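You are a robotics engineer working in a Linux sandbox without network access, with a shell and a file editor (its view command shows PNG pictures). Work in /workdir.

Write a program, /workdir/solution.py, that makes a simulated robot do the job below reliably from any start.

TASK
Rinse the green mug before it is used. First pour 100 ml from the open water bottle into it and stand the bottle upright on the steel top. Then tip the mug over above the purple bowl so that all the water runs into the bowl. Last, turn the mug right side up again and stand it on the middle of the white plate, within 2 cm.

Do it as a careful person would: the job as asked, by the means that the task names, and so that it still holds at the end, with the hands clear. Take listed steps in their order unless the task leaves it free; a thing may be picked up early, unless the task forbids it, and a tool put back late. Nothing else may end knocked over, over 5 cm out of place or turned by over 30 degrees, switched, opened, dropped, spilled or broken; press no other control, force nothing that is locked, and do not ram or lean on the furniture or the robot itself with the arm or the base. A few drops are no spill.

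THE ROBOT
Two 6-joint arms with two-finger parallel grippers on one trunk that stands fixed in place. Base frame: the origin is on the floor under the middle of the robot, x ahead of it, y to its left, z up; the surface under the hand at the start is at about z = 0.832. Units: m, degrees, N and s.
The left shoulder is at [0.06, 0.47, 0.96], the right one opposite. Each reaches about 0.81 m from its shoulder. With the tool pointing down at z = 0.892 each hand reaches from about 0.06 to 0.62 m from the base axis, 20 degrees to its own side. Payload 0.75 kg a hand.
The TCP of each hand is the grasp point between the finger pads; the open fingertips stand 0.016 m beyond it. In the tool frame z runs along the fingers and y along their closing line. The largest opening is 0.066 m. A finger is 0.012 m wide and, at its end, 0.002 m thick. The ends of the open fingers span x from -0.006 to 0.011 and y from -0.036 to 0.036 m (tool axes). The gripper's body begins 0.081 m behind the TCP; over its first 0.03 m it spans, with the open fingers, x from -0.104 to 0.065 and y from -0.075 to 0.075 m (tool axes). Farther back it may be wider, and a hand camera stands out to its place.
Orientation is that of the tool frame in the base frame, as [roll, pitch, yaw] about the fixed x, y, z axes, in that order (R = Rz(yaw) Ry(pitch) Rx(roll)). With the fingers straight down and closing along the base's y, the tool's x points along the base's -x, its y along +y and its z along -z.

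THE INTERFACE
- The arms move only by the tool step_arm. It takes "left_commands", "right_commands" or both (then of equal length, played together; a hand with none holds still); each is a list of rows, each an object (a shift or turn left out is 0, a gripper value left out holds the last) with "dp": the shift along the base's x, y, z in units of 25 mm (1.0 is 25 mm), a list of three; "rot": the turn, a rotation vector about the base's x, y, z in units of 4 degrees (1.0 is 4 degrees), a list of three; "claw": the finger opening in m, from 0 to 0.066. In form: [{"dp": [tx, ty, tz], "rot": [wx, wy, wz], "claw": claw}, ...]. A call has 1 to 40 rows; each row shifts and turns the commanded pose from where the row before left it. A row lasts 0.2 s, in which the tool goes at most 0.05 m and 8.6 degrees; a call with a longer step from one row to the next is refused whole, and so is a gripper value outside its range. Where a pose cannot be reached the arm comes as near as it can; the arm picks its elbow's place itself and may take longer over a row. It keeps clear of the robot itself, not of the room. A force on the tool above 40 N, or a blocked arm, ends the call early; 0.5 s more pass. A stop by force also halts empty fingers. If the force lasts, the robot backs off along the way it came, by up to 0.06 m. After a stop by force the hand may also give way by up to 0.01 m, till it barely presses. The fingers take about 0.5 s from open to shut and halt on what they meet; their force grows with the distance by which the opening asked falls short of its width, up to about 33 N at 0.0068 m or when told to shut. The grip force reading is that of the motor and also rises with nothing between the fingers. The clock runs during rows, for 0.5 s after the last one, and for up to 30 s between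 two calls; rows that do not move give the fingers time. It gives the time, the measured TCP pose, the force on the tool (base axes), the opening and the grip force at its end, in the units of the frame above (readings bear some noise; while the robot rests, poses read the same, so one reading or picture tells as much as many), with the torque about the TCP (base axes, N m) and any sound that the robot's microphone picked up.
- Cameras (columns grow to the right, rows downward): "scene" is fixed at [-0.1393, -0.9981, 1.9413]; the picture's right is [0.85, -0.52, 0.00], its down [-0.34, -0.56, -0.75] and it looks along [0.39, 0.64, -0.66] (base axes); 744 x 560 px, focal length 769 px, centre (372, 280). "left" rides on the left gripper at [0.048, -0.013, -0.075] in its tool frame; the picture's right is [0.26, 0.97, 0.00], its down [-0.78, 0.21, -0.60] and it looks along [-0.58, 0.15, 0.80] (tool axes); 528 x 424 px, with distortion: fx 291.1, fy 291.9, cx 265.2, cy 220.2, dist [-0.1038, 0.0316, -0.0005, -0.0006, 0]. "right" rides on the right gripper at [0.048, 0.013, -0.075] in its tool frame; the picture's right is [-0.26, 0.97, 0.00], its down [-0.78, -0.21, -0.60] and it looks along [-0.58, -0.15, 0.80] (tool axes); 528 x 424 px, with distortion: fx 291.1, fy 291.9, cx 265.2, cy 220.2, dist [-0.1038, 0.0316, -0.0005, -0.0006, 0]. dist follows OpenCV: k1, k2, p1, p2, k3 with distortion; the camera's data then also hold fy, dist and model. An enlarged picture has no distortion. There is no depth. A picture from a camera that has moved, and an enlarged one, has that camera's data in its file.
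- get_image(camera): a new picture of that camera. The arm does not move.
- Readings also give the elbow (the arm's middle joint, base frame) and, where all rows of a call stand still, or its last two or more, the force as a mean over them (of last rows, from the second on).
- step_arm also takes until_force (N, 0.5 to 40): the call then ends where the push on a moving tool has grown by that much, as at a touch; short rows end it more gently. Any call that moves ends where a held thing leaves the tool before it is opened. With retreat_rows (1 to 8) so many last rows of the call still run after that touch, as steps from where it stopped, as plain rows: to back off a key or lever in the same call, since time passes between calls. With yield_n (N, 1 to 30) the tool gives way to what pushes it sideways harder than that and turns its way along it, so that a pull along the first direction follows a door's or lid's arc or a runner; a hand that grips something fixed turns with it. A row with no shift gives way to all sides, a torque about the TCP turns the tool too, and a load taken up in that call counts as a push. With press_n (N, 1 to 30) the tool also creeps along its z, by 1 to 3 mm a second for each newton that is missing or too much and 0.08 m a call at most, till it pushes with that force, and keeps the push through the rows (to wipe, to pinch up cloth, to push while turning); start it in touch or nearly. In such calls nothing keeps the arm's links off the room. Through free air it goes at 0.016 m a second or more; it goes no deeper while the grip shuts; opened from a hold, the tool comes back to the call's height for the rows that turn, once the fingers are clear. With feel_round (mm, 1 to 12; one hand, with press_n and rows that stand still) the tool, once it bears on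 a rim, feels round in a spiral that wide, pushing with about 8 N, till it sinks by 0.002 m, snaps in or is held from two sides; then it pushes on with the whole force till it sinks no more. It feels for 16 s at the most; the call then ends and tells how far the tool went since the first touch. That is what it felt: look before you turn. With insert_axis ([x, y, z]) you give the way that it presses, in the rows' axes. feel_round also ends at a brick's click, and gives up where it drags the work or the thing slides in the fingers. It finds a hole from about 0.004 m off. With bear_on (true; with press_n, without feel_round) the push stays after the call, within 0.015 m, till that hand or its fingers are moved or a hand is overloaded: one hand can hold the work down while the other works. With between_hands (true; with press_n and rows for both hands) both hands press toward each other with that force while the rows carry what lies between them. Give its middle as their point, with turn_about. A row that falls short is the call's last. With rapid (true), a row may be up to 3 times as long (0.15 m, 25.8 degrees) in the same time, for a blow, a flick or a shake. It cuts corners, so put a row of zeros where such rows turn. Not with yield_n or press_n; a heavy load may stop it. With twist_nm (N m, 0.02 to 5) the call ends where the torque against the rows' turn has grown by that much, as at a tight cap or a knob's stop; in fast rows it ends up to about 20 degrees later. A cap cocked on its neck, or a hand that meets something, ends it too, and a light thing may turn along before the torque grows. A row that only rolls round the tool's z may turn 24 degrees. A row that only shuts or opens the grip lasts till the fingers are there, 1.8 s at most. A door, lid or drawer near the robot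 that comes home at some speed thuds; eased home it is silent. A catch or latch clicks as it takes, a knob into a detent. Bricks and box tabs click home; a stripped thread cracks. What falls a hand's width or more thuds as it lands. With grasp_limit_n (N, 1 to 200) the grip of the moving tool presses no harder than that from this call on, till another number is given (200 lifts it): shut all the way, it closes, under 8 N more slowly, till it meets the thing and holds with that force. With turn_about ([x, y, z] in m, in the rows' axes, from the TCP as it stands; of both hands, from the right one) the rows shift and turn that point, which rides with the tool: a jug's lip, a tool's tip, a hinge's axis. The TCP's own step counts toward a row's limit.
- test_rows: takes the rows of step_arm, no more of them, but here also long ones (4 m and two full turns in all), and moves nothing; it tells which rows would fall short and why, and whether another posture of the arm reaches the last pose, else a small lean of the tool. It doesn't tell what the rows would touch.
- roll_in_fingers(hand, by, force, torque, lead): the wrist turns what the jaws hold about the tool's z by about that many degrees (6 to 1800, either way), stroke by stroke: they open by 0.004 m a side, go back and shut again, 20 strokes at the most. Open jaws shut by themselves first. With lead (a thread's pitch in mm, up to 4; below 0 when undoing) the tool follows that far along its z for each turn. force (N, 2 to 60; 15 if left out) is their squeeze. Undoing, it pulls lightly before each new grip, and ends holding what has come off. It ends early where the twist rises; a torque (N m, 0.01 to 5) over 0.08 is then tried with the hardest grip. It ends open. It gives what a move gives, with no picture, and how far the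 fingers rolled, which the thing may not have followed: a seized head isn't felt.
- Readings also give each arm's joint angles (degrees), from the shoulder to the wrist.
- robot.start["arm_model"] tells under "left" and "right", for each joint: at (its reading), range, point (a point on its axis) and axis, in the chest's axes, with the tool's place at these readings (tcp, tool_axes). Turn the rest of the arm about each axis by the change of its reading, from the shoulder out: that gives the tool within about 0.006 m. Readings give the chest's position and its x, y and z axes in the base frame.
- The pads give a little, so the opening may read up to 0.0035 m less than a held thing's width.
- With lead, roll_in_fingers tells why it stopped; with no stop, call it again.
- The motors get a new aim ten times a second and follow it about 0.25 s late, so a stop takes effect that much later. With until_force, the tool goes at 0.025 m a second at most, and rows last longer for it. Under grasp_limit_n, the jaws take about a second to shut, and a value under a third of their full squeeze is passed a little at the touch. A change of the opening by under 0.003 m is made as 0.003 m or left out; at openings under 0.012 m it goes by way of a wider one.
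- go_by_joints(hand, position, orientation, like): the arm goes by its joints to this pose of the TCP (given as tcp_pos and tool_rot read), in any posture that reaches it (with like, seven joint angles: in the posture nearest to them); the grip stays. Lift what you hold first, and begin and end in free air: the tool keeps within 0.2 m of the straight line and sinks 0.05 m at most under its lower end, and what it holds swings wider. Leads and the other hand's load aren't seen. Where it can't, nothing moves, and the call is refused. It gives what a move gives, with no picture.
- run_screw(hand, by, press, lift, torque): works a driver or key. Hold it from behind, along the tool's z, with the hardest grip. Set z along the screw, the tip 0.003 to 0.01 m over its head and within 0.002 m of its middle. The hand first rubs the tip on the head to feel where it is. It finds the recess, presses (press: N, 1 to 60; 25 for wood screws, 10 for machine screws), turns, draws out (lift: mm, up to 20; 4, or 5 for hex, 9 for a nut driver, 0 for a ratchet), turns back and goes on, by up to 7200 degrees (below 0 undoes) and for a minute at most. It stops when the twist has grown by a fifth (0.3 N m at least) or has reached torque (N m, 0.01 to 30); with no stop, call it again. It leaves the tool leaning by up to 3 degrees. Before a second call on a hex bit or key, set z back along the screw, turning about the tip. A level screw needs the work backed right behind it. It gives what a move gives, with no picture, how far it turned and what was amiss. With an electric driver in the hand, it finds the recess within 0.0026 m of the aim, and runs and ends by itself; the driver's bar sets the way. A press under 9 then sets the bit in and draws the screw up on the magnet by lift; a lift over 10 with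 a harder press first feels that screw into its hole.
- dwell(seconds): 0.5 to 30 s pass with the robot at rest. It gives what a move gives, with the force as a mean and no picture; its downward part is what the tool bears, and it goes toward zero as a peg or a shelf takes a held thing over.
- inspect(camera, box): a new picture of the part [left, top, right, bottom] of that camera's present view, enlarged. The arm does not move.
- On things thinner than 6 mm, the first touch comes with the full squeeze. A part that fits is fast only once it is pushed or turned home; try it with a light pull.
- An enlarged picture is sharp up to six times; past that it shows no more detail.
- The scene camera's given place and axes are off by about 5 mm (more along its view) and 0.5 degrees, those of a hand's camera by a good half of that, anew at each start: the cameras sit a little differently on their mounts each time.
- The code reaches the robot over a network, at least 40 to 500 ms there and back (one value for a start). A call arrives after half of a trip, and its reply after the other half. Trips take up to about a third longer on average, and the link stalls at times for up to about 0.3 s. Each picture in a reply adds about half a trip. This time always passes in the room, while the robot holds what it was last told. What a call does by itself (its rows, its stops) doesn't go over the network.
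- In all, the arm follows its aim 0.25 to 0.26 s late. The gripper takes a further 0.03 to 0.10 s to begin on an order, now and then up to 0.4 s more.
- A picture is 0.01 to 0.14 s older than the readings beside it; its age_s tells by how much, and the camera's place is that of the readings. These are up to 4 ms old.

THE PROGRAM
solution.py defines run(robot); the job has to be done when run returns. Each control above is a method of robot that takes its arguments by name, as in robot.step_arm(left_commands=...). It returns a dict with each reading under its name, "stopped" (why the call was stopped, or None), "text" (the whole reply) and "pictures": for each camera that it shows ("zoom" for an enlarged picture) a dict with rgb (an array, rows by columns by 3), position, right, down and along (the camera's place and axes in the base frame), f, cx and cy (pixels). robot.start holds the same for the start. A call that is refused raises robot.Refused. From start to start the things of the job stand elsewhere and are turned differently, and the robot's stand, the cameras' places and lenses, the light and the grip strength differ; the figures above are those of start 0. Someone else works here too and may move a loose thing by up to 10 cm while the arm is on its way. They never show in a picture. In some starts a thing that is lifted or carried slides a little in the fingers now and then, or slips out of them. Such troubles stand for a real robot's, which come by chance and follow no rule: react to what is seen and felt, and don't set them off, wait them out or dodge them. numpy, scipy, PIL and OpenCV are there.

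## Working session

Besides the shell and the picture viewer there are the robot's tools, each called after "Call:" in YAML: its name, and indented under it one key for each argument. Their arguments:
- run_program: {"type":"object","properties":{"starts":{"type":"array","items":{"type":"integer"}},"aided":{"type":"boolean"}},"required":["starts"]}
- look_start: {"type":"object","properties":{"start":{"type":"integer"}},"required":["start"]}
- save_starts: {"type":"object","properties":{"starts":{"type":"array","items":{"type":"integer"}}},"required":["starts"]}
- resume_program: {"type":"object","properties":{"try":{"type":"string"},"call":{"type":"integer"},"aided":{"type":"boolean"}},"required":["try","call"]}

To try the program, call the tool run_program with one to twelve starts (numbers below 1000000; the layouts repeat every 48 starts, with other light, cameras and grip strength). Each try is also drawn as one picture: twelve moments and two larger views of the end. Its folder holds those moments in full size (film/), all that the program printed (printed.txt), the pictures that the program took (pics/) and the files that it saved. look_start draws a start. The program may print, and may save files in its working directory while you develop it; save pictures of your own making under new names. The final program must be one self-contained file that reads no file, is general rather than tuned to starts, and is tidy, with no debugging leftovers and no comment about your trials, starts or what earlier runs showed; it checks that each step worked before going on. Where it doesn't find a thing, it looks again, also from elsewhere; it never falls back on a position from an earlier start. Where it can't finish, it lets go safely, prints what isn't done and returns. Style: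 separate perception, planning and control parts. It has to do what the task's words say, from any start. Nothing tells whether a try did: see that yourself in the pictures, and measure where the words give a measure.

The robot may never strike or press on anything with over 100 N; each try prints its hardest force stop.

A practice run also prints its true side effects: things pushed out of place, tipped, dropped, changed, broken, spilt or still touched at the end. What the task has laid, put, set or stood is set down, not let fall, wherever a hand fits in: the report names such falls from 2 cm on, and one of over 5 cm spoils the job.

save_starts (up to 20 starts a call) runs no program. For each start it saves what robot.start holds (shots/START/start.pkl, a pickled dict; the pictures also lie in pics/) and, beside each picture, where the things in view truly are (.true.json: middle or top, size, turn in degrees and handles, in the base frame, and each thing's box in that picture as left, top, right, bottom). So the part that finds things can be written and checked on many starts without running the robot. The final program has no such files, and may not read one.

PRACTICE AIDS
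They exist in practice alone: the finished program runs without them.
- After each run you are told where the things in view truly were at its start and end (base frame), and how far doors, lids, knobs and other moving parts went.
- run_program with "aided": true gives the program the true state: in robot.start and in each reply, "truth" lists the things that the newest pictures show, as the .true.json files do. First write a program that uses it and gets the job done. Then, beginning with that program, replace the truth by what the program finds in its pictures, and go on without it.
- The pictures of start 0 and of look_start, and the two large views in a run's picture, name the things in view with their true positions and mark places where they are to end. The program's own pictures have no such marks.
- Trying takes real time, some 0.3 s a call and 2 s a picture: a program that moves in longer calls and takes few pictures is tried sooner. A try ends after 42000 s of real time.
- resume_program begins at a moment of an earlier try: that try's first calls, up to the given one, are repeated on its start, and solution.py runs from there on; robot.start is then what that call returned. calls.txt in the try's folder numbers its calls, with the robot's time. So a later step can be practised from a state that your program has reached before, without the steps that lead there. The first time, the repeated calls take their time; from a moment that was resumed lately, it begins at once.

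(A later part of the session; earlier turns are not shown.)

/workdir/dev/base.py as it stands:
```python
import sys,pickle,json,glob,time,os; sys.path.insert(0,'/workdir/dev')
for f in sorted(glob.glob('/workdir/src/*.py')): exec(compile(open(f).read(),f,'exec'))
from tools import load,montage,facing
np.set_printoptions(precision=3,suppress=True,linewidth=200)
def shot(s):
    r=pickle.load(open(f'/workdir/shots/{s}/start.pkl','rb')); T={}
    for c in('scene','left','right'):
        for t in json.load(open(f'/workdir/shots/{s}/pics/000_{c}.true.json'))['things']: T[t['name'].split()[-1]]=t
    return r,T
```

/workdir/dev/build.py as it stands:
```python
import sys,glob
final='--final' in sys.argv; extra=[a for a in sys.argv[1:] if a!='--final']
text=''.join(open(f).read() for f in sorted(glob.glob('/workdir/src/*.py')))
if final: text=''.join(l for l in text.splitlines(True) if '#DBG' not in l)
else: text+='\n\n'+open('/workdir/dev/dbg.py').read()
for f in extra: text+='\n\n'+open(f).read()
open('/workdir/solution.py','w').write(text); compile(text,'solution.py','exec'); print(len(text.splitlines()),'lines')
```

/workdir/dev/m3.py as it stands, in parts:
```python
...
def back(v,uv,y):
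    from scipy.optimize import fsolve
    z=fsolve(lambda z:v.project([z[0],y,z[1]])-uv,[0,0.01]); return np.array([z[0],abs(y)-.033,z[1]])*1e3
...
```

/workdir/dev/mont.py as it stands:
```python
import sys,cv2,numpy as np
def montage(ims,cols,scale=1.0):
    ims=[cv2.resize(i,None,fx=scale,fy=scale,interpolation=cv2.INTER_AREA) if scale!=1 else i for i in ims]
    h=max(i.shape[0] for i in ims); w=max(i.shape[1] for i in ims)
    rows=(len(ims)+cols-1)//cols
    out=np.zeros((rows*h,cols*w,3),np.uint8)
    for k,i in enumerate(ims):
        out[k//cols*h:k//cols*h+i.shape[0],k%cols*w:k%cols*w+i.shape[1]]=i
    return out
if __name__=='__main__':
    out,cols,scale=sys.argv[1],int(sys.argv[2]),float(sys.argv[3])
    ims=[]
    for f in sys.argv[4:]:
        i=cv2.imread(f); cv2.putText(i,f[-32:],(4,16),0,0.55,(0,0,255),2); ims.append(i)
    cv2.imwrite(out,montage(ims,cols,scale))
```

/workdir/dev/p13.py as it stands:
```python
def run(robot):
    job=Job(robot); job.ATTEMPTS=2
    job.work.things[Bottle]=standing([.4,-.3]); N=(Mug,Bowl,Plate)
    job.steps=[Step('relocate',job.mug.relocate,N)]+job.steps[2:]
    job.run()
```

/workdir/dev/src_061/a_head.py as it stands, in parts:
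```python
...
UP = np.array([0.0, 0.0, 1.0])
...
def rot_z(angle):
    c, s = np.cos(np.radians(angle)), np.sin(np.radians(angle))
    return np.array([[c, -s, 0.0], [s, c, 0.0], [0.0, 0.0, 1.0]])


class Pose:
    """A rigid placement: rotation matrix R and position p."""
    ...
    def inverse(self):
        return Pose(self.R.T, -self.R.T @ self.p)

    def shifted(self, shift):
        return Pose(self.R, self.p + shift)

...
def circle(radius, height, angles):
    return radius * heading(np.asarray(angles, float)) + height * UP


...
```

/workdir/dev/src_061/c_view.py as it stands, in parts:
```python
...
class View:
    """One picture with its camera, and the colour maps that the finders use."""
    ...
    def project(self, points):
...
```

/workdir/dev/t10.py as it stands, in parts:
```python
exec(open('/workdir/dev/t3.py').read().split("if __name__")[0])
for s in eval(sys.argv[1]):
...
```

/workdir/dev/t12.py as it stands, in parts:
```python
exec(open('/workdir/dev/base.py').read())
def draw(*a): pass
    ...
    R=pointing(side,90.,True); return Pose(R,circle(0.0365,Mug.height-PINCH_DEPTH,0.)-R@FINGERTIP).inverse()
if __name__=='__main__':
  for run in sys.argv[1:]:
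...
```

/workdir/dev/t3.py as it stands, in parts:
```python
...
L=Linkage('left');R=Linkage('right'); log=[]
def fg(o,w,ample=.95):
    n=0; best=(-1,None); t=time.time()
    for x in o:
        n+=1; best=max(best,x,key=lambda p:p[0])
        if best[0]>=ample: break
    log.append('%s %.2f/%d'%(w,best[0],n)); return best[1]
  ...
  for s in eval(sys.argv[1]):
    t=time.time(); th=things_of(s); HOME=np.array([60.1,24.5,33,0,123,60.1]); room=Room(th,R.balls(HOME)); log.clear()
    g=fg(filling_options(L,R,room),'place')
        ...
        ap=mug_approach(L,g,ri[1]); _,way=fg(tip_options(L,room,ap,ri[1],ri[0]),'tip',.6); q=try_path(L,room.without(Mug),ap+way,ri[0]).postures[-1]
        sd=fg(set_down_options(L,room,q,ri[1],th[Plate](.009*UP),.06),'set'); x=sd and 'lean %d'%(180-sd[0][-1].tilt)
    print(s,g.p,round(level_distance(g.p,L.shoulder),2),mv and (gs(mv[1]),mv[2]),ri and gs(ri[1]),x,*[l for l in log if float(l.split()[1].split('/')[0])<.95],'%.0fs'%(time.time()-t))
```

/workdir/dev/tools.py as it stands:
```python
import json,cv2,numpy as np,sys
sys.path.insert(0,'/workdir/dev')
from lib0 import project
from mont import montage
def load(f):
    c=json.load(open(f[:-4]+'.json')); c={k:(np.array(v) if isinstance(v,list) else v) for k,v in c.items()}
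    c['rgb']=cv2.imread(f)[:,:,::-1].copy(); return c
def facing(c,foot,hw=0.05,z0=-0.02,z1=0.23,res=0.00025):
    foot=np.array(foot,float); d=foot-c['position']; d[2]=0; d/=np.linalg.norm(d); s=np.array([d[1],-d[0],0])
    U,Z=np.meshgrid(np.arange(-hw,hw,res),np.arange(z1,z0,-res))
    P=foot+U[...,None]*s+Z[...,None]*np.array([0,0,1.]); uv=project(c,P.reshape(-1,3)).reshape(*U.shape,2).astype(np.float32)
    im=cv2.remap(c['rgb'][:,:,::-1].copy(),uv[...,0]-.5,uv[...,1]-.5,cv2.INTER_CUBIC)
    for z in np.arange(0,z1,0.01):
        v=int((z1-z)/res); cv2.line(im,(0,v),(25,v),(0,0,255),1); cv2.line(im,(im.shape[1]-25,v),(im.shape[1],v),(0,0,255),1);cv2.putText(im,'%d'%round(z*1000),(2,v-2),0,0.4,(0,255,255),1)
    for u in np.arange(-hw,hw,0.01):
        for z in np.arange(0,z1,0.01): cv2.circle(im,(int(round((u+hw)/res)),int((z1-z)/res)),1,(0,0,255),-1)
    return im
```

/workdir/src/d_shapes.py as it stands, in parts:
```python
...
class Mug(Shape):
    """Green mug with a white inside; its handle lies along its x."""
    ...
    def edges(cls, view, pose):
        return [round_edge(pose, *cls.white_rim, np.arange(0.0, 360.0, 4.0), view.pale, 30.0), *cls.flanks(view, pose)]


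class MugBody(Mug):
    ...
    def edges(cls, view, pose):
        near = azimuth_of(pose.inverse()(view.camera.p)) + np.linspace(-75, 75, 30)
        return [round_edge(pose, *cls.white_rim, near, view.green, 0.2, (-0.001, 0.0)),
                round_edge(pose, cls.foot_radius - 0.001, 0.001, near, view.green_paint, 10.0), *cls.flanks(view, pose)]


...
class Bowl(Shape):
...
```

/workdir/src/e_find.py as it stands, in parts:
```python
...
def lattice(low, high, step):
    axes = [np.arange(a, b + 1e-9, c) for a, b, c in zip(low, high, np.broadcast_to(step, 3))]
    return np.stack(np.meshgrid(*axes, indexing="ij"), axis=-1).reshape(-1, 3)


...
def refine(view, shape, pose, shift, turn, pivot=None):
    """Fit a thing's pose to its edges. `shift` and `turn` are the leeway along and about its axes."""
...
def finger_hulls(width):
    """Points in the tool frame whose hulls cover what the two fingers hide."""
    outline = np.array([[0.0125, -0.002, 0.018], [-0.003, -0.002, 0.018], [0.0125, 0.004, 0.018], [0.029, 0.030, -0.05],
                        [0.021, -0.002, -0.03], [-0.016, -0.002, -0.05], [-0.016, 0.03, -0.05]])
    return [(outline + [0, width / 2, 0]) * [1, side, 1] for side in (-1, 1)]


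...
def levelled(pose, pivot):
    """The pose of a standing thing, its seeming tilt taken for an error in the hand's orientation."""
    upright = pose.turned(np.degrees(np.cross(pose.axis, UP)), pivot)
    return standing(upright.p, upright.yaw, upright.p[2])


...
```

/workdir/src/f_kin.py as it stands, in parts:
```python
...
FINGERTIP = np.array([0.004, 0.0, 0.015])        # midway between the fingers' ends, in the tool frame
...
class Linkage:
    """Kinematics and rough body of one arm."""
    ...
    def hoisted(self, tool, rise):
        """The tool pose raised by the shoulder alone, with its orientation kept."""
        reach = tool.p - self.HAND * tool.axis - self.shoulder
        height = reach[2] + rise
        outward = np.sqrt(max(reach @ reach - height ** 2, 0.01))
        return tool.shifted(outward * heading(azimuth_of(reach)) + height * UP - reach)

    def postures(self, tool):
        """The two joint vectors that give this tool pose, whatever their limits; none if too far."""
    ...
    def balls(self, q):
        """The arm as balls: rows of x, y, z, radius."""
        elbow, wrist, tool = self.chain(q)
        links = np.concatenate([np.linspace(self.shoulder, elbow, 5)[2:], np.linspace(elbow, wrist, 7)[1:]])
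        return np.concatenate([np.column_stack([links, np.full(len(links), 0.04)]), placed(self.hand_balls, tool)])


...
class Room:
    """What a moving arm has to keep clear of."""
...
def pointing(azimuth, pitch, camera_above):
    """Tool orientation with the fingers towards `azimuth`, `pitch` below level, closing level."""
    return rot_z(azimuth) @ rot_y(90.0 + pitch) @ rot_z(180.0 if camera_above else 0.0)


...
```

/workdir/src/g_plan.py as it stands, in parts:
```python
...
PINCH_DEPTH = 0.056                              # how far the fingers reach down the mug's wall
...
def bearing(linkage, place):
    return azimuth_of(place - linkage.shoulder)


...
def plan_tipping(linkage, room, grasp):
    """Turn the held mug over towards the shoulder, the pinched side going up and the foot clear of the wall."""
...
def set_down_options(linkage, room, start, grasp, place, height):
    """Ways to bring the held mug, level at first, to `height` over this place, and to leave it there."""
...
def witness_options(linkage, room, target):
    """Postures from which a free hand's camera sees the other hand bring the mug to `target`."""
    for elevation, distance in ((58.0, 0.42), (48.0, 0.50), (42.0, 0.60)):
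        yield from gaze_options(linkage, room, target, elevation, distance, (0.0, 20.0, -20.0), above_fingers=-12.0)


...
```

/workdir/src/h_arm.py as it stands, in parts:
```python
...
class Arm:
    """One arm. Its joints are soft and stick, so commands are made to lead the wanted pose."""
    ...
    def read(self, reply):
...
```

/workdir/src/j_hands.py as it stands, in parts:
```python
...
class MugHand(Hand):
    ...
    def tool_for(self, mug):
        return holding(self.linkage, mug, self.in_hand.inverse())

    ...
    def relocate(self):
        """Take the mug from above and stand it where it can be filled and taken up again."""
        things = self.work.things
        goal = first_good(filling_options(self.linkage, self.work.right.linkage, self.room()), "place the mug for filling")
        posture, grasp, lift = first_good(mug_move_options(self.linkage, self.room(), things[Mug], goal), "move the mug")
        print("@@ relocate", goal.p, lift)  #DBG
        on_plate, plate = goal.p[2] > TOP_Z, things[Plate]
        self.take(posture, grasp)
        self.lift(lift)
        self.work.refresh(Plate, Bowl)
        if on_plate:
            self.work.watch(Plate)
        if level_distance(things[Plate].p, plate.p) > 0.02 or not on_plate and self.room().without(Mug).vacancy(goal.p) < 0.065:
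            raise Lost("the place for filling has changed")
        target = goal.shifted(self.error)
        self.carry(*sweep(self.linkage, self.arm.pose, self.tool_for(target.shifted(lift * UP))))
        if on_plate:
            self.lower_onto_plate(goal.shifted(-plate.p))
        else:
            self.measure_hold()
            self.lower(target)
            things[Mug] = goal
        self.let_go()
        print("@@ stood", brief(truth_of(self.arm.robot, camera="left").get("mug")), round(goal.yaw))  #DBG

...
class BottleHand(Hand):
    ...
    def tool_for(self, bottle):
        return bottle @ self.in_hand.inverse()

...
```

```bash
cd /workdir; python3 - <<'E'
import sys; sys.path.insert(0,'dev'); from ed import *
sub('j_hands','self.tool_for(target.shifted(lift * UP))))','self.linkage.hoisted(self.tool_for(target), lift)))')
s=open('dev/t3.py').read()
s=s.replace("HOME=np.array([60.1,","HOME=np.array([35.1,")
s=s.replace("        sd=fg(set_down_options(L,room,q,","        q=plan_tipping(L,room,ri[1]).back[0]; room=Room(th,R.balls(fg(witness_options(R,Room(th,L.balls(q)),th[Plate](.065*UP)),'wit')))\n        sd=fg(set_down_options(L,room,q,")
open('dev/t3.py','w').write(s)
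E
(python3 dev/t3.py 'range(0,24)' > /tmp/t3a.txt &  python3 dev/t3.py 'range(24,48)' > /tmp/t3b.txt; wait); cat /tmp/t3a.txt /tmp/t3b.txt | sed 's/place 0.80\/[0-9]* //; s/tip [0-9.\/]* //' | cut -c1-150; python3 dev/build.py dev/p13.py
```

```text
0 [0.281 0.113 0.832] 0.42 ('-68/-96', 0.065) -81/96 lean 17 set 0.75/7 2s
1 [0.284 0.155 0.832] 0.39 ('-81/96', 0.065) -81/96 lean 1 rinse 0.80/1 1s
2 [0.403 0.063 0.841] 0.53 ('-81/96', 0.065) -81/96 lean 0 7s
3 [0.326 0.011 0.841] 0.53 ('-81/96', 0.065) -81/96 lean 0 7s
4 [ 0.407 -0.006  0.841] 0.59 ('-81/96', 0.065) -81/96 lean 0 3s
5 [ 0.367 -0.013  0.841] 0.57 ('-81/96', 0.065) -81/96 lean 0 5s
6 [0.334 0.125 0.832] 0.44 ('-81/96', 0.065) -81/96 lean 15 set 0.81/7 1s
7 [0.319 0.138 0.832] 0.42 ('-81/96', 0.065) -81/96 lean 10 set 0.94/7 2s
8 [0.317 0.161 0.832] 0.4 ('-81/96', 0.065) -81/96 lean 1 place 0.84/9 8s
9 [0.334 0.127 0.832] 0.44 ('-81/96', 0.065) -81/96 lean 13 set 0.86/7 2s
10 [0.319 0.185 0.832] 0.39 ('-81/96', 0.065) -81/96 lean 2 place 0.84/8 bot 0.84/3 pour 0.85/5 3s
11 [0.342 0.03  0.841] 0.52 ('-81/96', 0.065) -81/96 lean 0 6s
12 [ 0.319 -0.075  0.832] 0.6 ('-81/96', 0.065) -81/96 lean 0 place 0.82/10 8s
13 [0.374 0.006 0.841] 0.56 ('-81/96', 0.065) -81/96 lean 0 5s
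14 [0.287 0.152 0.832] 0.39 ('-68/-96', 0.065) -81/96 lean 5 rinse 0.75/1 2s
15 [ 0.352 -0.023  0.841] 0.57 ('-81/96', 0.065) -81/96 lean 0 4s
16 [0.29  0.183 0.832] 0.37 ('-81/96', 0.065) -81/96 lean 0 place 0.81/10 bot 0.81/3 5s
17 [0.289 0.146 0.832] 0.4 ('-81/96', 0.065) -81/96 lean 3 place 0.87/10 bot 0.87/6 9s
18 [0.534 0.017 0.832] 0.66 ('-81/96', 0.065) -81/96 lean 0 place 0.82/10 move 0.90/12 bot 0.90/3 rinse 0.81/1 4s
19 [0.319 0.161 0.832] 0.4 ('-81/96', 0.065) -81/96 lean 2 place 0.84/8 5s
20 [0.416 0.06  0.841] 0.54 ('-81/96', 0.065) -81/96 lean 0 3s
21 [0.295 0.144 0.832] 0.4 ('-81/96', 0.065) -81/96 lean 10 1s
22 [0.403 0.076 0.841] 0.52 ('-81/96', 0.065) -81/96 lean 0 3s
23 [ 0.353 -0.02   0.841] 0.57 ('-81/96', 0.065) -81/96 lean 0 5s
24 [0.319 0.144 0.832] 0.42 ('-81/96', 0.065) -81/96 lean 7 place 0.86/10 rinse 0.71/1 4s
25 [ 0.37  -0.014  0.841] 0.58 ('-81/96', 0.065) -81/96 lean 0 5s
26 [0.407 0.012 0.841] 0.57 ('-81/96', 0.065) -81/96 lean 0 5s
27 [ 0.387 -0.025  0.841] 0.59 ('-81/96', 0.065) -81/96 lean 0 5s
28 [0.535 0.031 0.832] 0.65 ('-103/-96', 0.065) -81/96 lean 0 place 0.92/10 move 0.92/12 rinse 0.86/1 8s
29 [0.319 0.166 0.832] 0.4 ('-81/96', 0.065) -81/96 lean 2 0s
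30 [0.418 0.075 0.841] 0.53 ('-81/96', 0.065) -81/96 lean 0 3s
31 [0.368 0.029 0.841] 0.54 ('-81/96', 0.065) -81/96 lean 0 5s
32 [0.428 0.044 0.841] 0.56 ('-81/96', 0.065) -81/96 lean 0 2s
33 [0.319 0.143 0.832] 0.42 ('-81/96', 0.065) -81/96 lean 8 place 0.86/8 7s
34 [0.277 0.185 0.832] 0.36 ('-81/96', 0.065) -81/96 lean 0 place 0.92/10 6s
35 [0.319 0.184 0.832] 0.39 ('-81/96', 0.065) -81/96 lean 9 place 0.87/10 bot 0.87/6 pour 0.87/5 4s
36 [0.276 0.15  0.832] 0.39 ('-81/96', 0.065) -81/96 lean 2 1s
37 [0.319 0.146 0.832] 0.41 ('-81/96', 0.065) -81/96 lean 7 2s
38 [0.378 0.047 0.841] 0.53 ('-81/96', 0.065) -81/96 lean 0 4s
39 [0.319 0.169 0.832] 0.4 ('-81/96', 0.065) -81/96 lean 3 place 0.85/9 3s
40 [0.286 0.174 0.832] 0.37 ('-81/96', 0.065) -81/96 lean 0 place 0.83/9 6s
41 [0.385 0.018 0.841] 0.56 ('-81/96', 0.065) -81/96 lean 0 5s
42 [0.3   0.185 0.832] 0.37 ('-81/96', 0.065) -81/96 lean 0 place 0.85/8 bot 0.85/6 8s
43 [0.309 0.17  0.832] 0.39 ('-81/96', 0.065) -81/96 lean 3 place 0.90/8 6s
44 [0.402 0.024 0.841] 0.56 ('-81/96', 0.065) -81/96 lean 0 3s
45 [0.298 0.185 0.832] 0.37 ('-81/96', 0.065) -81/96 lean 0 place 0.92/8 4s
46 [0.402 0.045 0.841] 0.55 ('-81/96', 0.065) -81/96 lean 0 5s
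47 [0.319 0.129 0.832] 0.43 ('-81/96', 0.065) -81/96 lean 13 set 0.86/7 1s
2234 lines
```

Call:
run_program:
  starts: [0,13,14,21,28,42,9]
  aided: true

```text
start 0: the program ran to its end; ended at 198 s after 186 calls; force stops 0; side effects: none; picture: runs/066_start0/film.png
truly, at the start (base frame, m): sparkling water bottle middle [0.446, -0.427, 0.938], turned -70.0 degrees; mug middle [0.251, 0.098, 0.879], turned -90.0 degrees; steel draining top top [0.54, -0.06, 0.832], turned -90.0 degrees; purple mixing bowl middle [0.662, 0.16, 0.879], turned 158.0 degrees; dinner plate middle [0.37, -0.137, 0.844], turned -90.0 degrees; lid middle [0.48, -0.3, 0.838], turned -90.0 degrees
truly, at the end (base frame, m): sparkling water bottle middle [0.446, -0.427, 0.938], turned -70.0 degrees; mug middle [0.365, -0.134, 0.886], turned -161.0 degrees; steel draining top top [0.54, -0.06, 0.832], turned -90.0 degrees; purple mixing bowl middle [0.662, 0.16, 0.879], turned 158.0 degrees; dinner plate middle [0.37, -0.137, 0.844], turned -90.0 degrees; lid middle [0.48, -0.3, 0.838], turned -90.0 degrees
@@ relocate [0.2719 0.1183 0.832 ] 0.065
Trouble while trying to relocate: the mug is not where it was
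@@ relocate [0.334  0.1033 0.832 ] 0.065
@@ took -69 -96 0.0051 [ 4. -6.  4.] lean 2
@@ stood ([0.324, 0.094, 0.879], 0) -158
@@ took -81 96 0.0043 [ 5. -6.  5.] lean 1
@@ bowl [ 39. -21.   6.] 5.5 ('err rad/tan/z', [62.0, -4.0, 10.0], 21, 'lever', 0.471)
@@ brim 0.068 [-0.1  0.6  0.2 -0.1  0.3 -0.3] ('err rad/tan/z', [71.0, -6.0, 5.0], 50, 'lever', 0.612)
@@ tipped [ 0.2  0.3 -0.2  0.6 -0.1  0.1] ('err rad/tan/z', [57.0, -17.0, 18.0], 150, 'lever', 0.599)
@@ off 13.0 drift rad/tan [-2.4  4.1  1.1] axis [11.  7. 10.] -162
The job is done.

start 13: the program crashed; ended at 68 s after 57 calls; force stops 0; side effects: mug is still touched; picture: runs/066_start13/film.png
truly, at the start (base frame, m): sparkling water bottle middle [0.27, -0.176, 0.938], turned 103.0 degrees; mug middle [0.258, 0.254, 0.879], turned -90.0 degrees; steel draining top top [0.54, 0.09, 0.832], turned -90.0 degrees; purple mixing bowl middle [0.771, 0.364, 0.879], turned 118.0 degrees; dinner plate middle [0.392, 0.033, 0.844], turned -91.0 degrees; tap spout middle [0.733, -0.569, 1.132], turned to 0.0 degrees (shut 0.0, open -50.0)
truly, at the end (base frame, m): sparkling water bottle middle [0.27, -0.176, 0.938], turned 103.0 degrees; mug middle [0.339, 0.233, 0.94], turned -91.0 degrees; steel draining top top [0.54, 0.09, 0.832], turned -90.0 degrees; purple mixing bowl middle [0.771, 0.364, 0.879], turned 118.0 degrees; dinner plate middle [0.392, 0.033, 0.844], turned -91.0 degrees; saucepan lid middle [0.265, 0.408, 0.548], turned 92.0 degrees; lid middle [0.48, -0.15, 0.838], turned -90.0 degrees
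truly, parts that move: tap spout turns from 0 (shut) to -50 (open) degrees: 0 at the start, 0 to 0 on the way, 0 at the end
@@ relocate [0.3798 0.0058 0.841 ] 0.065
Trouble while trying to relocate: the mug is not where it was
@@ relocate [0.3798 0.0058 0.841 ] 0.065
@@ took -81 96 0.0054 [-13.   3.   4.] lean 3
Traceback (most recent call last):
  File "solution.py", line 2234, in run
    job.run()
    ~~~~~~~^^
  File "solution.py", line 2136, in run
    if looked and self.attempt(step.name, step.action):
                  ~~~~~~~~~~~~^^^^^^^^^^^^^^^^^^^^^^^^
  File "solution.py", line 2148, in attempt
    action()
    ~~~~~~^^
  File "solution.py", line 1790, in relocate
    self.work.watch(Plate)
    ^^^^^^^^^^^^^^^
AttributeError: 'Workplace' object has no attribute 'watch'

start 14: the program ran to its end; ended at 172 s after 143 calls; force stops 0; side effects: none; picture: runs/066_start14/film.png
truly, at the start (base frame, m): sparkling water bottle middle [0.32, -0.253, 0.938], turned 71.0 degrees; mug middle [0.257, 0.195, 0.879], turned -90.0 degrees; steel draining top top [0.54, -0.01, 0.832], turned -90.0 degrees; purple mixing bowl middle [0.736, 0.156, 0.879], turned 22.0 degrees; dinner plate middle [0.413, -0.035, 0.844], turned -179.0 degrees; lid middle [0.48, -0.25, 0.838], turned -90.0 degrees
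truly, at the end (base frame, m): sparkling water bottle middle [0.32, -0.253, 0.938], turned 71.0 degrees; mug middle [0.405, -0.033, 0.886], turned -167.0 degrees; steel draining top top [0.54, -0.01, 0.832], turned -90.0 degrees; purple mixing bowl middle [0.736, 0.156, 0.879], turned 22.0 degrees; dinner plate middle [0.413, -0.035, 0.844], turned -179.0 degrees
@@ relocate [0.3034 0.186  0.832 ] 0.065
@@ took -69 -96 0.0051 [-20.   1.   4.] lean 5
@@ stood ([0.269, 0.182, 0.879], 0) -154
@@ took -82 96 0.0035 [-20.   0.   5.] lean 2
@@ bowl [ 2. 26. -0.] 4.1 ('err rad/tan/z', [-8.0, -4.0, 5.0], 19, 'lever', 0.471)
@@ brim 0.06 [-0.2  0.9  0.5  0.3  0.2 -0.4] ('err rad/tan/z', [-8.0, -8.0, 5.0], 48, 'lever', 0.614)
@@ tipped [ 0.2  0.1  0.2 -0.6 -0.2  0.6] ('err rad/tan/z', [-11.0, -31.0, 9.0], 149, 'lever', 0.599)
@@ off 9.5 drift rad/tan [ 0.6 -0.6  2.1] axis [ 8.  3. 11.] -154
The job is done.

start 21: the program ran to its end; ended at 205 s after 224 calls; force stops 0; side effects: none; picture: runs/066_start21/film.png
truly, at the start (base frame, m): sparkling water bottle middle [0.258, -0.261, 0.938], turned -75.0 degrees; mug middle [0.282, 0.256, 0.879], turned -90.0 degrees; steel draining top top [0.54, -0.01, 0.832], turned -90.0 degrees; purple mixing bowl middle [0.689, 0.278, 0.879], turned 7.0 degrees; dinner plate middle [0.462, -0.029, 0.844], turned -88.0 degrees; lid middle [0.48, -0.25, 0.838], turned -90.0 degrees
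truly, at the end (base frame, m): sparkling water bottle middle [0.258, -0.261, 0.938], turned -75.0 degrees; mug middle [0.459, -0.028, 0.886], turned -105.0 degrees; steel draining top top [0.54, -0.01, 0.832], turned -90.0 degrees; purple mixing bowl middle [0.689, 0.278, 0.879], turned 7.0 degrees; dinner plate middle [0.462, -0.029, 0.844], turned -88.0 degrees
@@ relocate [0.3111 0.15   0.832 ] 0.065
@@ took -81 96 0.0044 [  0. -14.   7.] lean 1
@@ stood ([0.3, 0.128, 0.879], 0) -157
@@ took -81 96 0.0041 [  1. -17.   8.] lean 0
@@ bowl [ 44. -16.   3.] 4.7 ('err rad/tan/z', [29.0, -13.0, 2.0], 21, 'lever', 0.428)
@@ brim 0.04 [-0.1  0.8 -0.2 -0.6  0.8 -0.3] ('err rad/tan/z', [32.0, -13.0, 5.0], 50, 'lever', 0.581)
@@ tipped [ 0.1  0.2  0.7  0.  -0.5  0.5] ('err rad/tan/z', [35.0, -13.0, 14.0], 150, 'lever', 0.557)
@@ off 16.6 drift rad/tan [-6.1  7.2  1.7] axis [ 9. 14. 11.] -150
Trouble while trying to stand the mug on the plate: the mug stands 17 mm off the plate's middle
@@ took -111 96 0.0052 [-15.  -5.  15.] lean 11
@@ off 14.9 drift rad/tan [-10.1   3.6   1.7] axis [ 0. 15. 11.] -121
The job is done.

start 28: the program ran to its end; ended at 247 s after 169 calls; force stops 0; side effects: none; picture: runs/066_start28/film.png
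truly, at the start (base frame, m): sparkling water bottle middle [0.361, -0.284, 0.938], turned -175.0 degrees; mug middle [0.277, 0.322, 0.879], turned -90.0 degrees; steel draining top top [0.54, -0.01, 0.832], turned -90.0 degrees; purple mixing bowl middle [0.648, 0.245, 0.879], turned -81.0 degrees; dinner plate middle [0.321, 0.078, 0.844], turned -1.0 degrees; lid middle [0.48, -0.25, 0.838], turned -90.0 degrees
truly, at the end (base frame, m): sparkling water bottle middle [0.361, -0.284, 0.938], turned -175.0 degrees; mug middle [0.315, 0.083, 0.886], turned -176.0 degrees; steel draining top top [0.54, -0.01, 0.832], turned -90.0 degrees; purple mixing bowl middle [0.648, 0.245, 0.879], turned -81.0 degrees; dinner plate middle [0.321, 0.078, 0.844], turned -1.0 degrees
@@ relocate [0.5398 0.0292 0.832 ] 0.065
@@ took -104 -96 0.0047 [-10.  -9.   7.] lean 3
@@ stood ([0.519, 0.013, 0.879], 0) -148
@@ took -82 96 0.0047 [-10.  -4.   8.] lean 17
@@ bowl [42. -6.  4.] 4.9 ('err rad/tan/z', [41.0, 13.0, 7.0], 21, 'lever', 0.381)
@@ brim 0.03 [ 0.   0.8 -0.  -0.6  0.6 -0.1] ('err rad/tan/z', [49.0, 7.0, 8.0], 50, 'lever', 0.564)
@@ tipped [-0.1  0.1  0.5  0.4 -0.2  0.2] ('err rad/tan/z', [37.0, -7.0, 19.0], 150, 'lever', 0.539)
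@@ off 11.3 drift rad/tan [2.5 1.7 2.1] axis [11.  3. 11.] -156
The job is done.

start 42: the program ran to its end; ended at 109 s after 97 calls; force stops 0; side effects: none; picture: runs/066_start42/film.png
truly, at the start (base frame, m): sparkling water bottle middle [0.372, -0.23, 0.938], turned -100.0 degrees; mug middle [0.308, 0.177, 0.879], turned -90.0 degrees; steel draining top top [0.54, -0.01, 0.832], turned -90.0 degrees; purple mixing bowl middle [0.531, 0.279, 0.879], turned 122.0 degrees; dinner plate middle [0.341, -0.03, 0.844], turned -90.0 degrees; lid middle [0.48, -0.25, 0.838], turned -90.0 degrees
truly, at the end (base frame, m): sparkling water bottle middle [0.372, -0.23, 0.938], turned -100.0 degrees; mug middle [0.376, 0.208, 0.879], turned -132.0 degrees; steel draining top top [0.54, -0.01, 0.832], turned -90.0 degrees; purple mixing bowl middle [0.531, 0.279, 0.879], turned 122.0 degrees; dinner plate middle [0.341, -0.03, 0.844], turned -90.0 degrees
@@ relocate [0.2984 0.1971 0.832 ] 0.065
@@ took -81 96 0.0046 [3. 1. 7.] lean 2
@@ stood ([0.294, 0.181, 0.879], 0) -154
Trouble while trying to empty the mug into the bowl: the mug is not where it was
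Trouble while trying to empty the mug into the bowl: found no way to take the mug
Not done: empty the mug into the bowl; stand the mug on the plate

start 9: the program ran to its end; ended at 314 s after 240 calls; force stops 0; side effects: none; picture: runs/066_start9/film.png
truly, at the start (base frame, m): sparkling water bottle middle [0.335, -0.413, 0.938], turned 90.0 degrees; mug middle [0.33, 0.098, 0.879], turned -90.0 degrees; steel draining top top [0.54, -0.06, 0.832], turned -90.0 degrees; purple mixing bowl middle [0.567, 0.199, 0.879], turned -112.0 degrees; dinner plate middle [0.37, -0.113, 0.844], turned -90.0 degrees; lid middle [0.48, -0.3, 0.838], turned -90.0 degrees
truly, at the end (base frame, m): sparkling water bottle middle [0.335, -0.413, 0.938], turned 90.0 degrees; mug middle [0.367, -0.117, 0.886], turned -163.0 degrees; steel draining top top [0.54, -0.06, 0.832], turned -90.0 degrees; purple mixing bowl middle [0.567, 0.199, 0.879], turned -112.0 degrees; dinner plate middle [0.37, -0.113, 0.844], turned -90.0 degrees
@@ relocate [0.334  0.1024 0.832 ] 0.065
@@ took -81 96 0.005 [-3. 20.  4.] lean 1
@@ stood ([0.315, 0.111, 0.879], 0) -158
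@@ took -81 96 0.004 [-2. 20.  4.] lean 2
@@ bowl [-0. 20. -4.] 0.5 ('err rad/tan/z', [-8.0, 20.0, -2.0], 21, 'lever', 0.359)
@@ brim 0.03 [-0.4  0.   0.5  0.5  0.  -0.9] ('err rad/tan/z', [-7.0, 21.0, -2.0], 51, 'lever', 0.481)
@@ tipped [ 0.5  0.3  0.1 -0.2 -0.1  0.8] ('err rad/tan/z', [-6.0, 23.0, 3.0], 151, 'lever', 0.438)
@@ off 19.2 drift rad/tan [-11.8  -1.9   1.3] axis [-6. 18. 10.] -100
Trouble while trying to stand the mug on the plate: the mug stands 19 mm off the plate's middle
@@ took -93 -96 0.0037 [-2. 20. 10.] lean 13
@@ off 12.9 drift rad/tan [2.3 0.2 2.4] axis [13. -2. 11.] -149
The job is done.
```

```bash
cd /workdir; for s in 0 14 21 28 9; do grep -h "sight left bowl" runs/066_start$s/log.txt; done; F=""; for s in 0 14 21 28 9; do n=$(grep -E "^  (sight|held)" runs/066_start$s/log.txt | grep -n "sight left bowl" | tail -1 | cut -d: -f1); F="$F runs/066_start$s/d$(printf %03d $n)_bowl.jpg"; done; python3 dev/mont.py /tmp/m122.jpg 3 1 $F; tail -22 runs/066_start42/log.txt | cut -c1-140
```

```text
  sight left bowl 0 0.94 0.84 fit [0.6646 0.1496 0.8347] 1.8 0.87 0.4
  sight left bowl 0 0.94 1.0 fit [0.6839 0.138  0.8244] 5.5 0.88 0.9
  sight left bowl 0 0.89 0.84 fit [0.7164 0.1411 0.8383] 4.1 0.82 0.8
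  sight left bowl 0 0.84 0.76 fit [0.6909 0.2695 0.8269] 4.7 0.76 2.7
  sight left bowl 0 0.85 0.84 fit [0.657  0.2381 0.8271] 4.9 0.79 2.1
  sight left bowl 0 0.89 0.85 fit [0.5701 0.2216 0.8311] 0.5 0.68 1.4
  stage 0 off [ 1.4655 -2.9883  8.3818] 0.9
    settled left [ 1.6  0.9 -1.1] 0.3 1 lead [ 0.  -1.6 -0.9 -0.3 -0.   0.2]
  sight left mug 0 0.27 0.23 fit [0.2868 0.2249 0.876 ] 0.8 0.2 2.3
Trouble while trying to empty the mug into the bowl: the mug is not where it was
  sight scene bottle 0 0.71 0.75 fit [ 0.3704 -0.2267  0.8271] 0.2 1.0 7.5
  sight scene mug 1 0.42 0.34 fit [0.3733 0.2335 0.8386] 0.2 0.41 14.2
  sight scene mug 0 0.57 0.31 fit [0.3639 0.1848 0.8329] 0.3 0.22 14.6
  sight scene mug 3 0.32 0.25 fit [0.4052 0.2096 0.8247] 0.5 0.42 14.2
    plan look around 2.03
  sight left mug 0 0.83 0.98 fit [0.3786 0.2371 0.8346] 3.2 0.96 0.5
  sight scene plate 0 0.98 1.0 fit [ 0.34   -0.0255  0.8316] 0.5 1.0 0.9
  sight scene bowl 0 0.72 0.68 fit [0.5213 0.2775 0.8356] 0.2 0.66 16.0
    plan look at the mug 4.77
  sight left mug 0 0.89 1.0 fit [0.39   0.2349 0.8408] 2.7 0.94 0.4
    handle score 0.68
  sight scene mug 1 0.33 0.44 fit [0.3683 0.2375 0.8409] 0.4 0.51 15.8
  sight scene mug 0 0.72 0.37 fit [0.3554 0.2046 0.8384] 0.4 0.13 8.4
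  sight scene mug 2 0.33 0.05 fit [0.406  0.172  0.8381] 0.0 0.12 9.2
  sight scene bowl 0 0.59 0.59 fit [0.5266 0.2753 0.8335] 0.4 0.6 2.5
    plan take the mug 0.05
Trouble while trying to empty the mug into the bowl: found no way to take the mug
Not done: empty the mug into the bowl; stand the mug on the plate
```

View /tmp/m122.jpg

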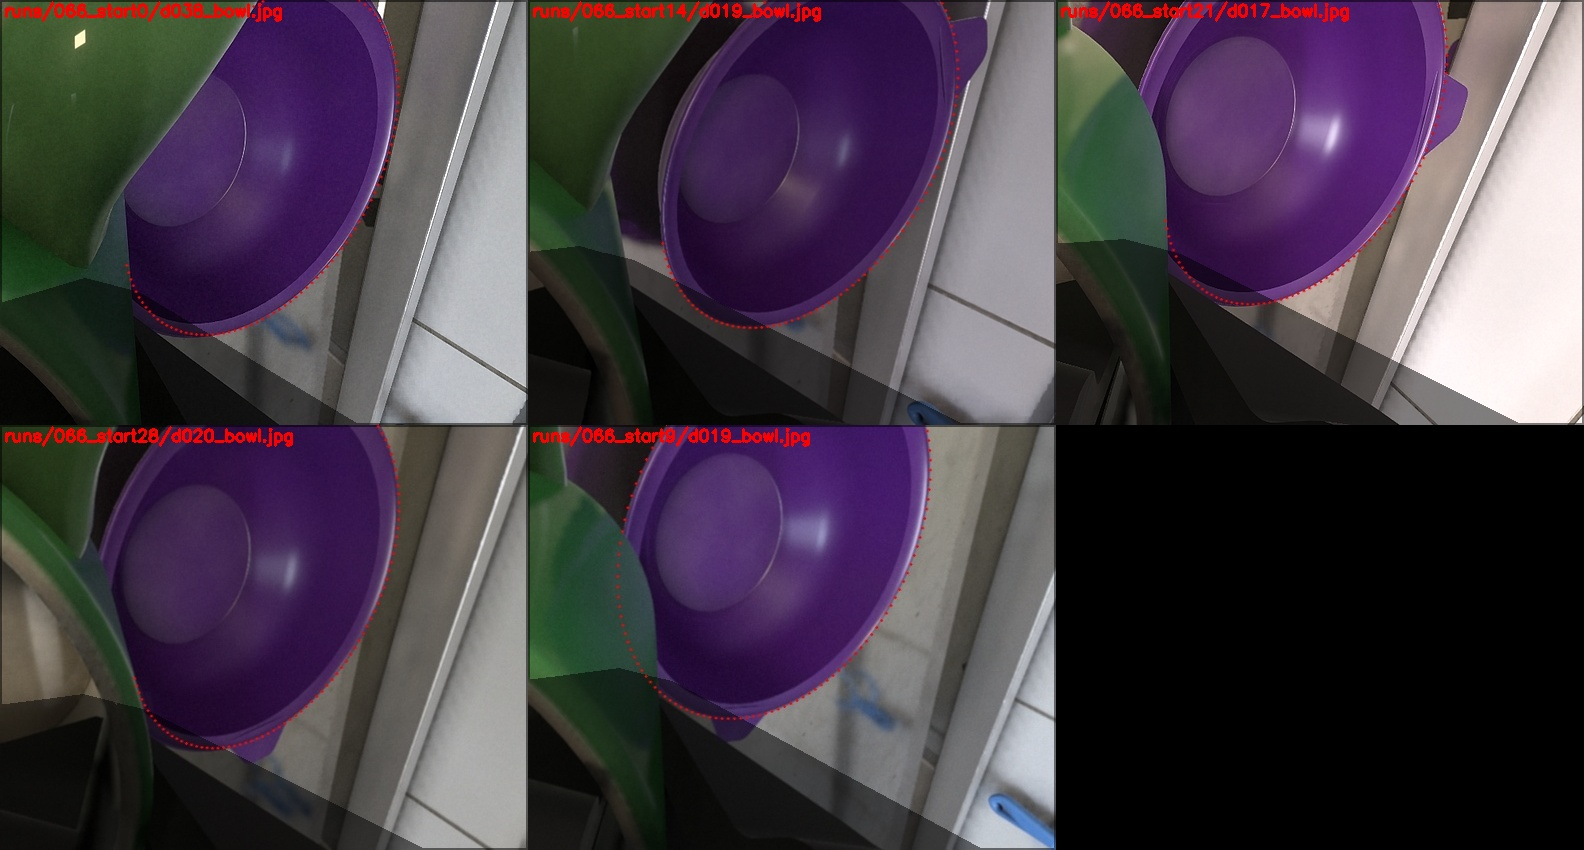

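```bash
cd /workdir; cat > dev/t14.py <<'E'
exec(open('/workdir/dev/base.py').read())
import builtins
def print(*a): pass
P=builtins.print
L=Linkage('left')
CASES={0:([0.6839,0.138,0.8244],[71,-6,5]),14:([0.7164,0.1411,0.8383],[-8,-8,5]),21:([0.6909,0.2695,0.8269],[32,-13,5]),28:([0.657,0.2381,0.8271],[49,7,8]),9:([0.5701,0.2216,0.8311],[-7,21,-2])}
def grasp(angle,side):
    R=pointing(angle+side,90.,True); return Pose(R,circle(0.0365,Mug.height-PINCH_DEPTH,angle)-R@FINGERTIP)
HULLS=[np.concatenate([circle(0.0415,h,np.arange(0,360,15.)) for h in(0,.095)]),lattice([0.035,-0.011,0.015],[0.081,0.011,0.09],[0.046,0.022,0.075])]
def cases():
  for s,(fit,err) in CASES.items():
    r,T=shot(s)
    class RB: start=r
    a=Arm(RB,'left'); M=a.camera.first.camera; last=None
    for f in sorted(glob.glob(f'runs/066_start{s}/pics/*_left.png')):
        z=f[:-12]+'%03d_zoom.png'%(int(f[-12:-9])+1)
        tool=View(load(f)).camera@M.inverse()
        if os.path.exists(z) and abs(tool.tilt-160)<3 and tool.p[2]>1.1 and abs(L.postures(tool)[0][3])<3: last=(z,tool)
    z,tool=last; ih=grasp(-75,90.).inverse()
    mk=lambda hs:View(load(z),Pose(p=tool.R@a.camera.mount_error),[tool(h) for h in finger_hulls(0.004)+hs])
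    old=levelled(refine(mk([]),Bowl,Pose(p=fit),0.02,4.).value,tool.p)
    yield s,mk([ih(h) for h in HULLS]),tool,np.array(T['bowl']['centre'])-[0,0,.047],old,err
if __name__=='__main__':
  ims=[]
  for s,v,tool,true,old,err in cases():
    B=rot_z(bearing(L,true)); f=refine(v,Bowl,Pose(p=CASES[s][0]),0.02,4.); f=refine(v,Bowl,Pose(p=f.value.p),0.02,4.)
    P(s,'old-true',((old.p-true)@B*1e3).round(),err,'| raw',((f.value([0,0,.095])-[0,0,.095]-true)@B*1e3).round(),'lev',((levelled(f.value,tool.p).p-true)@B*1e3).round(),round(f.value.tilt,1),round(f.support,2),f.spread[3:5].round(1))
    im=np.ascontiguousarray(v.rgb[:,:,::-1].astype(np.uint8)); im[v.free<.5]//=2
    E=[e.points[np.broadcast_to(e.in_sight,len(e.points))] for e in Bowl.edges(v,f.value)]+[f.value(circle(.1,.095,np.arange(0,360,6.))),f.value(circle(.055,.004,np.arange(0,360,9.)))]
    for u in v.project(np.concatenate(E)): cv2.circle(im,(int(u[0]),int(u[1])),1,(0,0,255),-1)
    ims.append(im)
  ims.append(0*im); cv2.imwrite(sys.argv[1],np.vstack([np.hstack(ims[:3]),np.hstack(ims[3:])]))
E
python3 dev/t14.py /tmp/m123.jpg; grep -h -B0 "track mug carry" runs/066_start{0,14,21,28,9}/log.txt | grep "tilt [12][0-9] \(19\|2[0-9]\)"
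```

```text
0 old-true [56. -2. 11.] [71, -6, 5] | raw [ 7. -4.  5.] lev [ 2. -1.  1.] 1.6 0.82 [0.8 1.9]
14 old-true [-14.  -2.   5.] [-8, -8, 5] | raw [-12. -15.   6.] lev [-14.  -2.   5.] 4.1 0.84 [0.3 0.3]
21 old-true [26. -8. 10.] [32, -13, 5] | raw [-14.  -5.   6.] lev [-18.  -6.   3.] 1.0 0.79 [1.  0.6]
28 old-true [31. 16.  8.] [49, 7, 8] | raw [-9.  4.  6.] lev [-16.  14.   0.] 3.2 0.85 [0.7 0.5]
9 old-true [-7. 24.  0.] [-7, 21, -2] | raw [-8. 22. -1.] lev [-7. 23.  0.] 0.4 0.9 [0.8 0.6]
    track mug carry 106 err [ 4. -5. -2.] tilt 21 20 at [0.507, 0.261, 1.105] w 0.0035
    track mug carry 81 err [ 5. -4.  0.] tilt 19 19 at [0.507, 0.265, 1.104] w 0.0035
    track mug carry 62 err [-1. -2. -9.] tilt 21 20 at [0.489, 0.349, 1.104] w 0.0033
    track mug carry 106 err [  5.  -2. -23.] tilt 19 20 at [0.523, 0.007, 0.911] w 0.0047
    track mug carry 121 err [ 8.  1. -5.] tilt 21 21 at [0.453, 0.344, 1.115] w 0.0047
    track mug carry 96 err [-4. -3. -3.] tilt 21 20 at [0.399, 0.314, 1.106] w 0.0038
```

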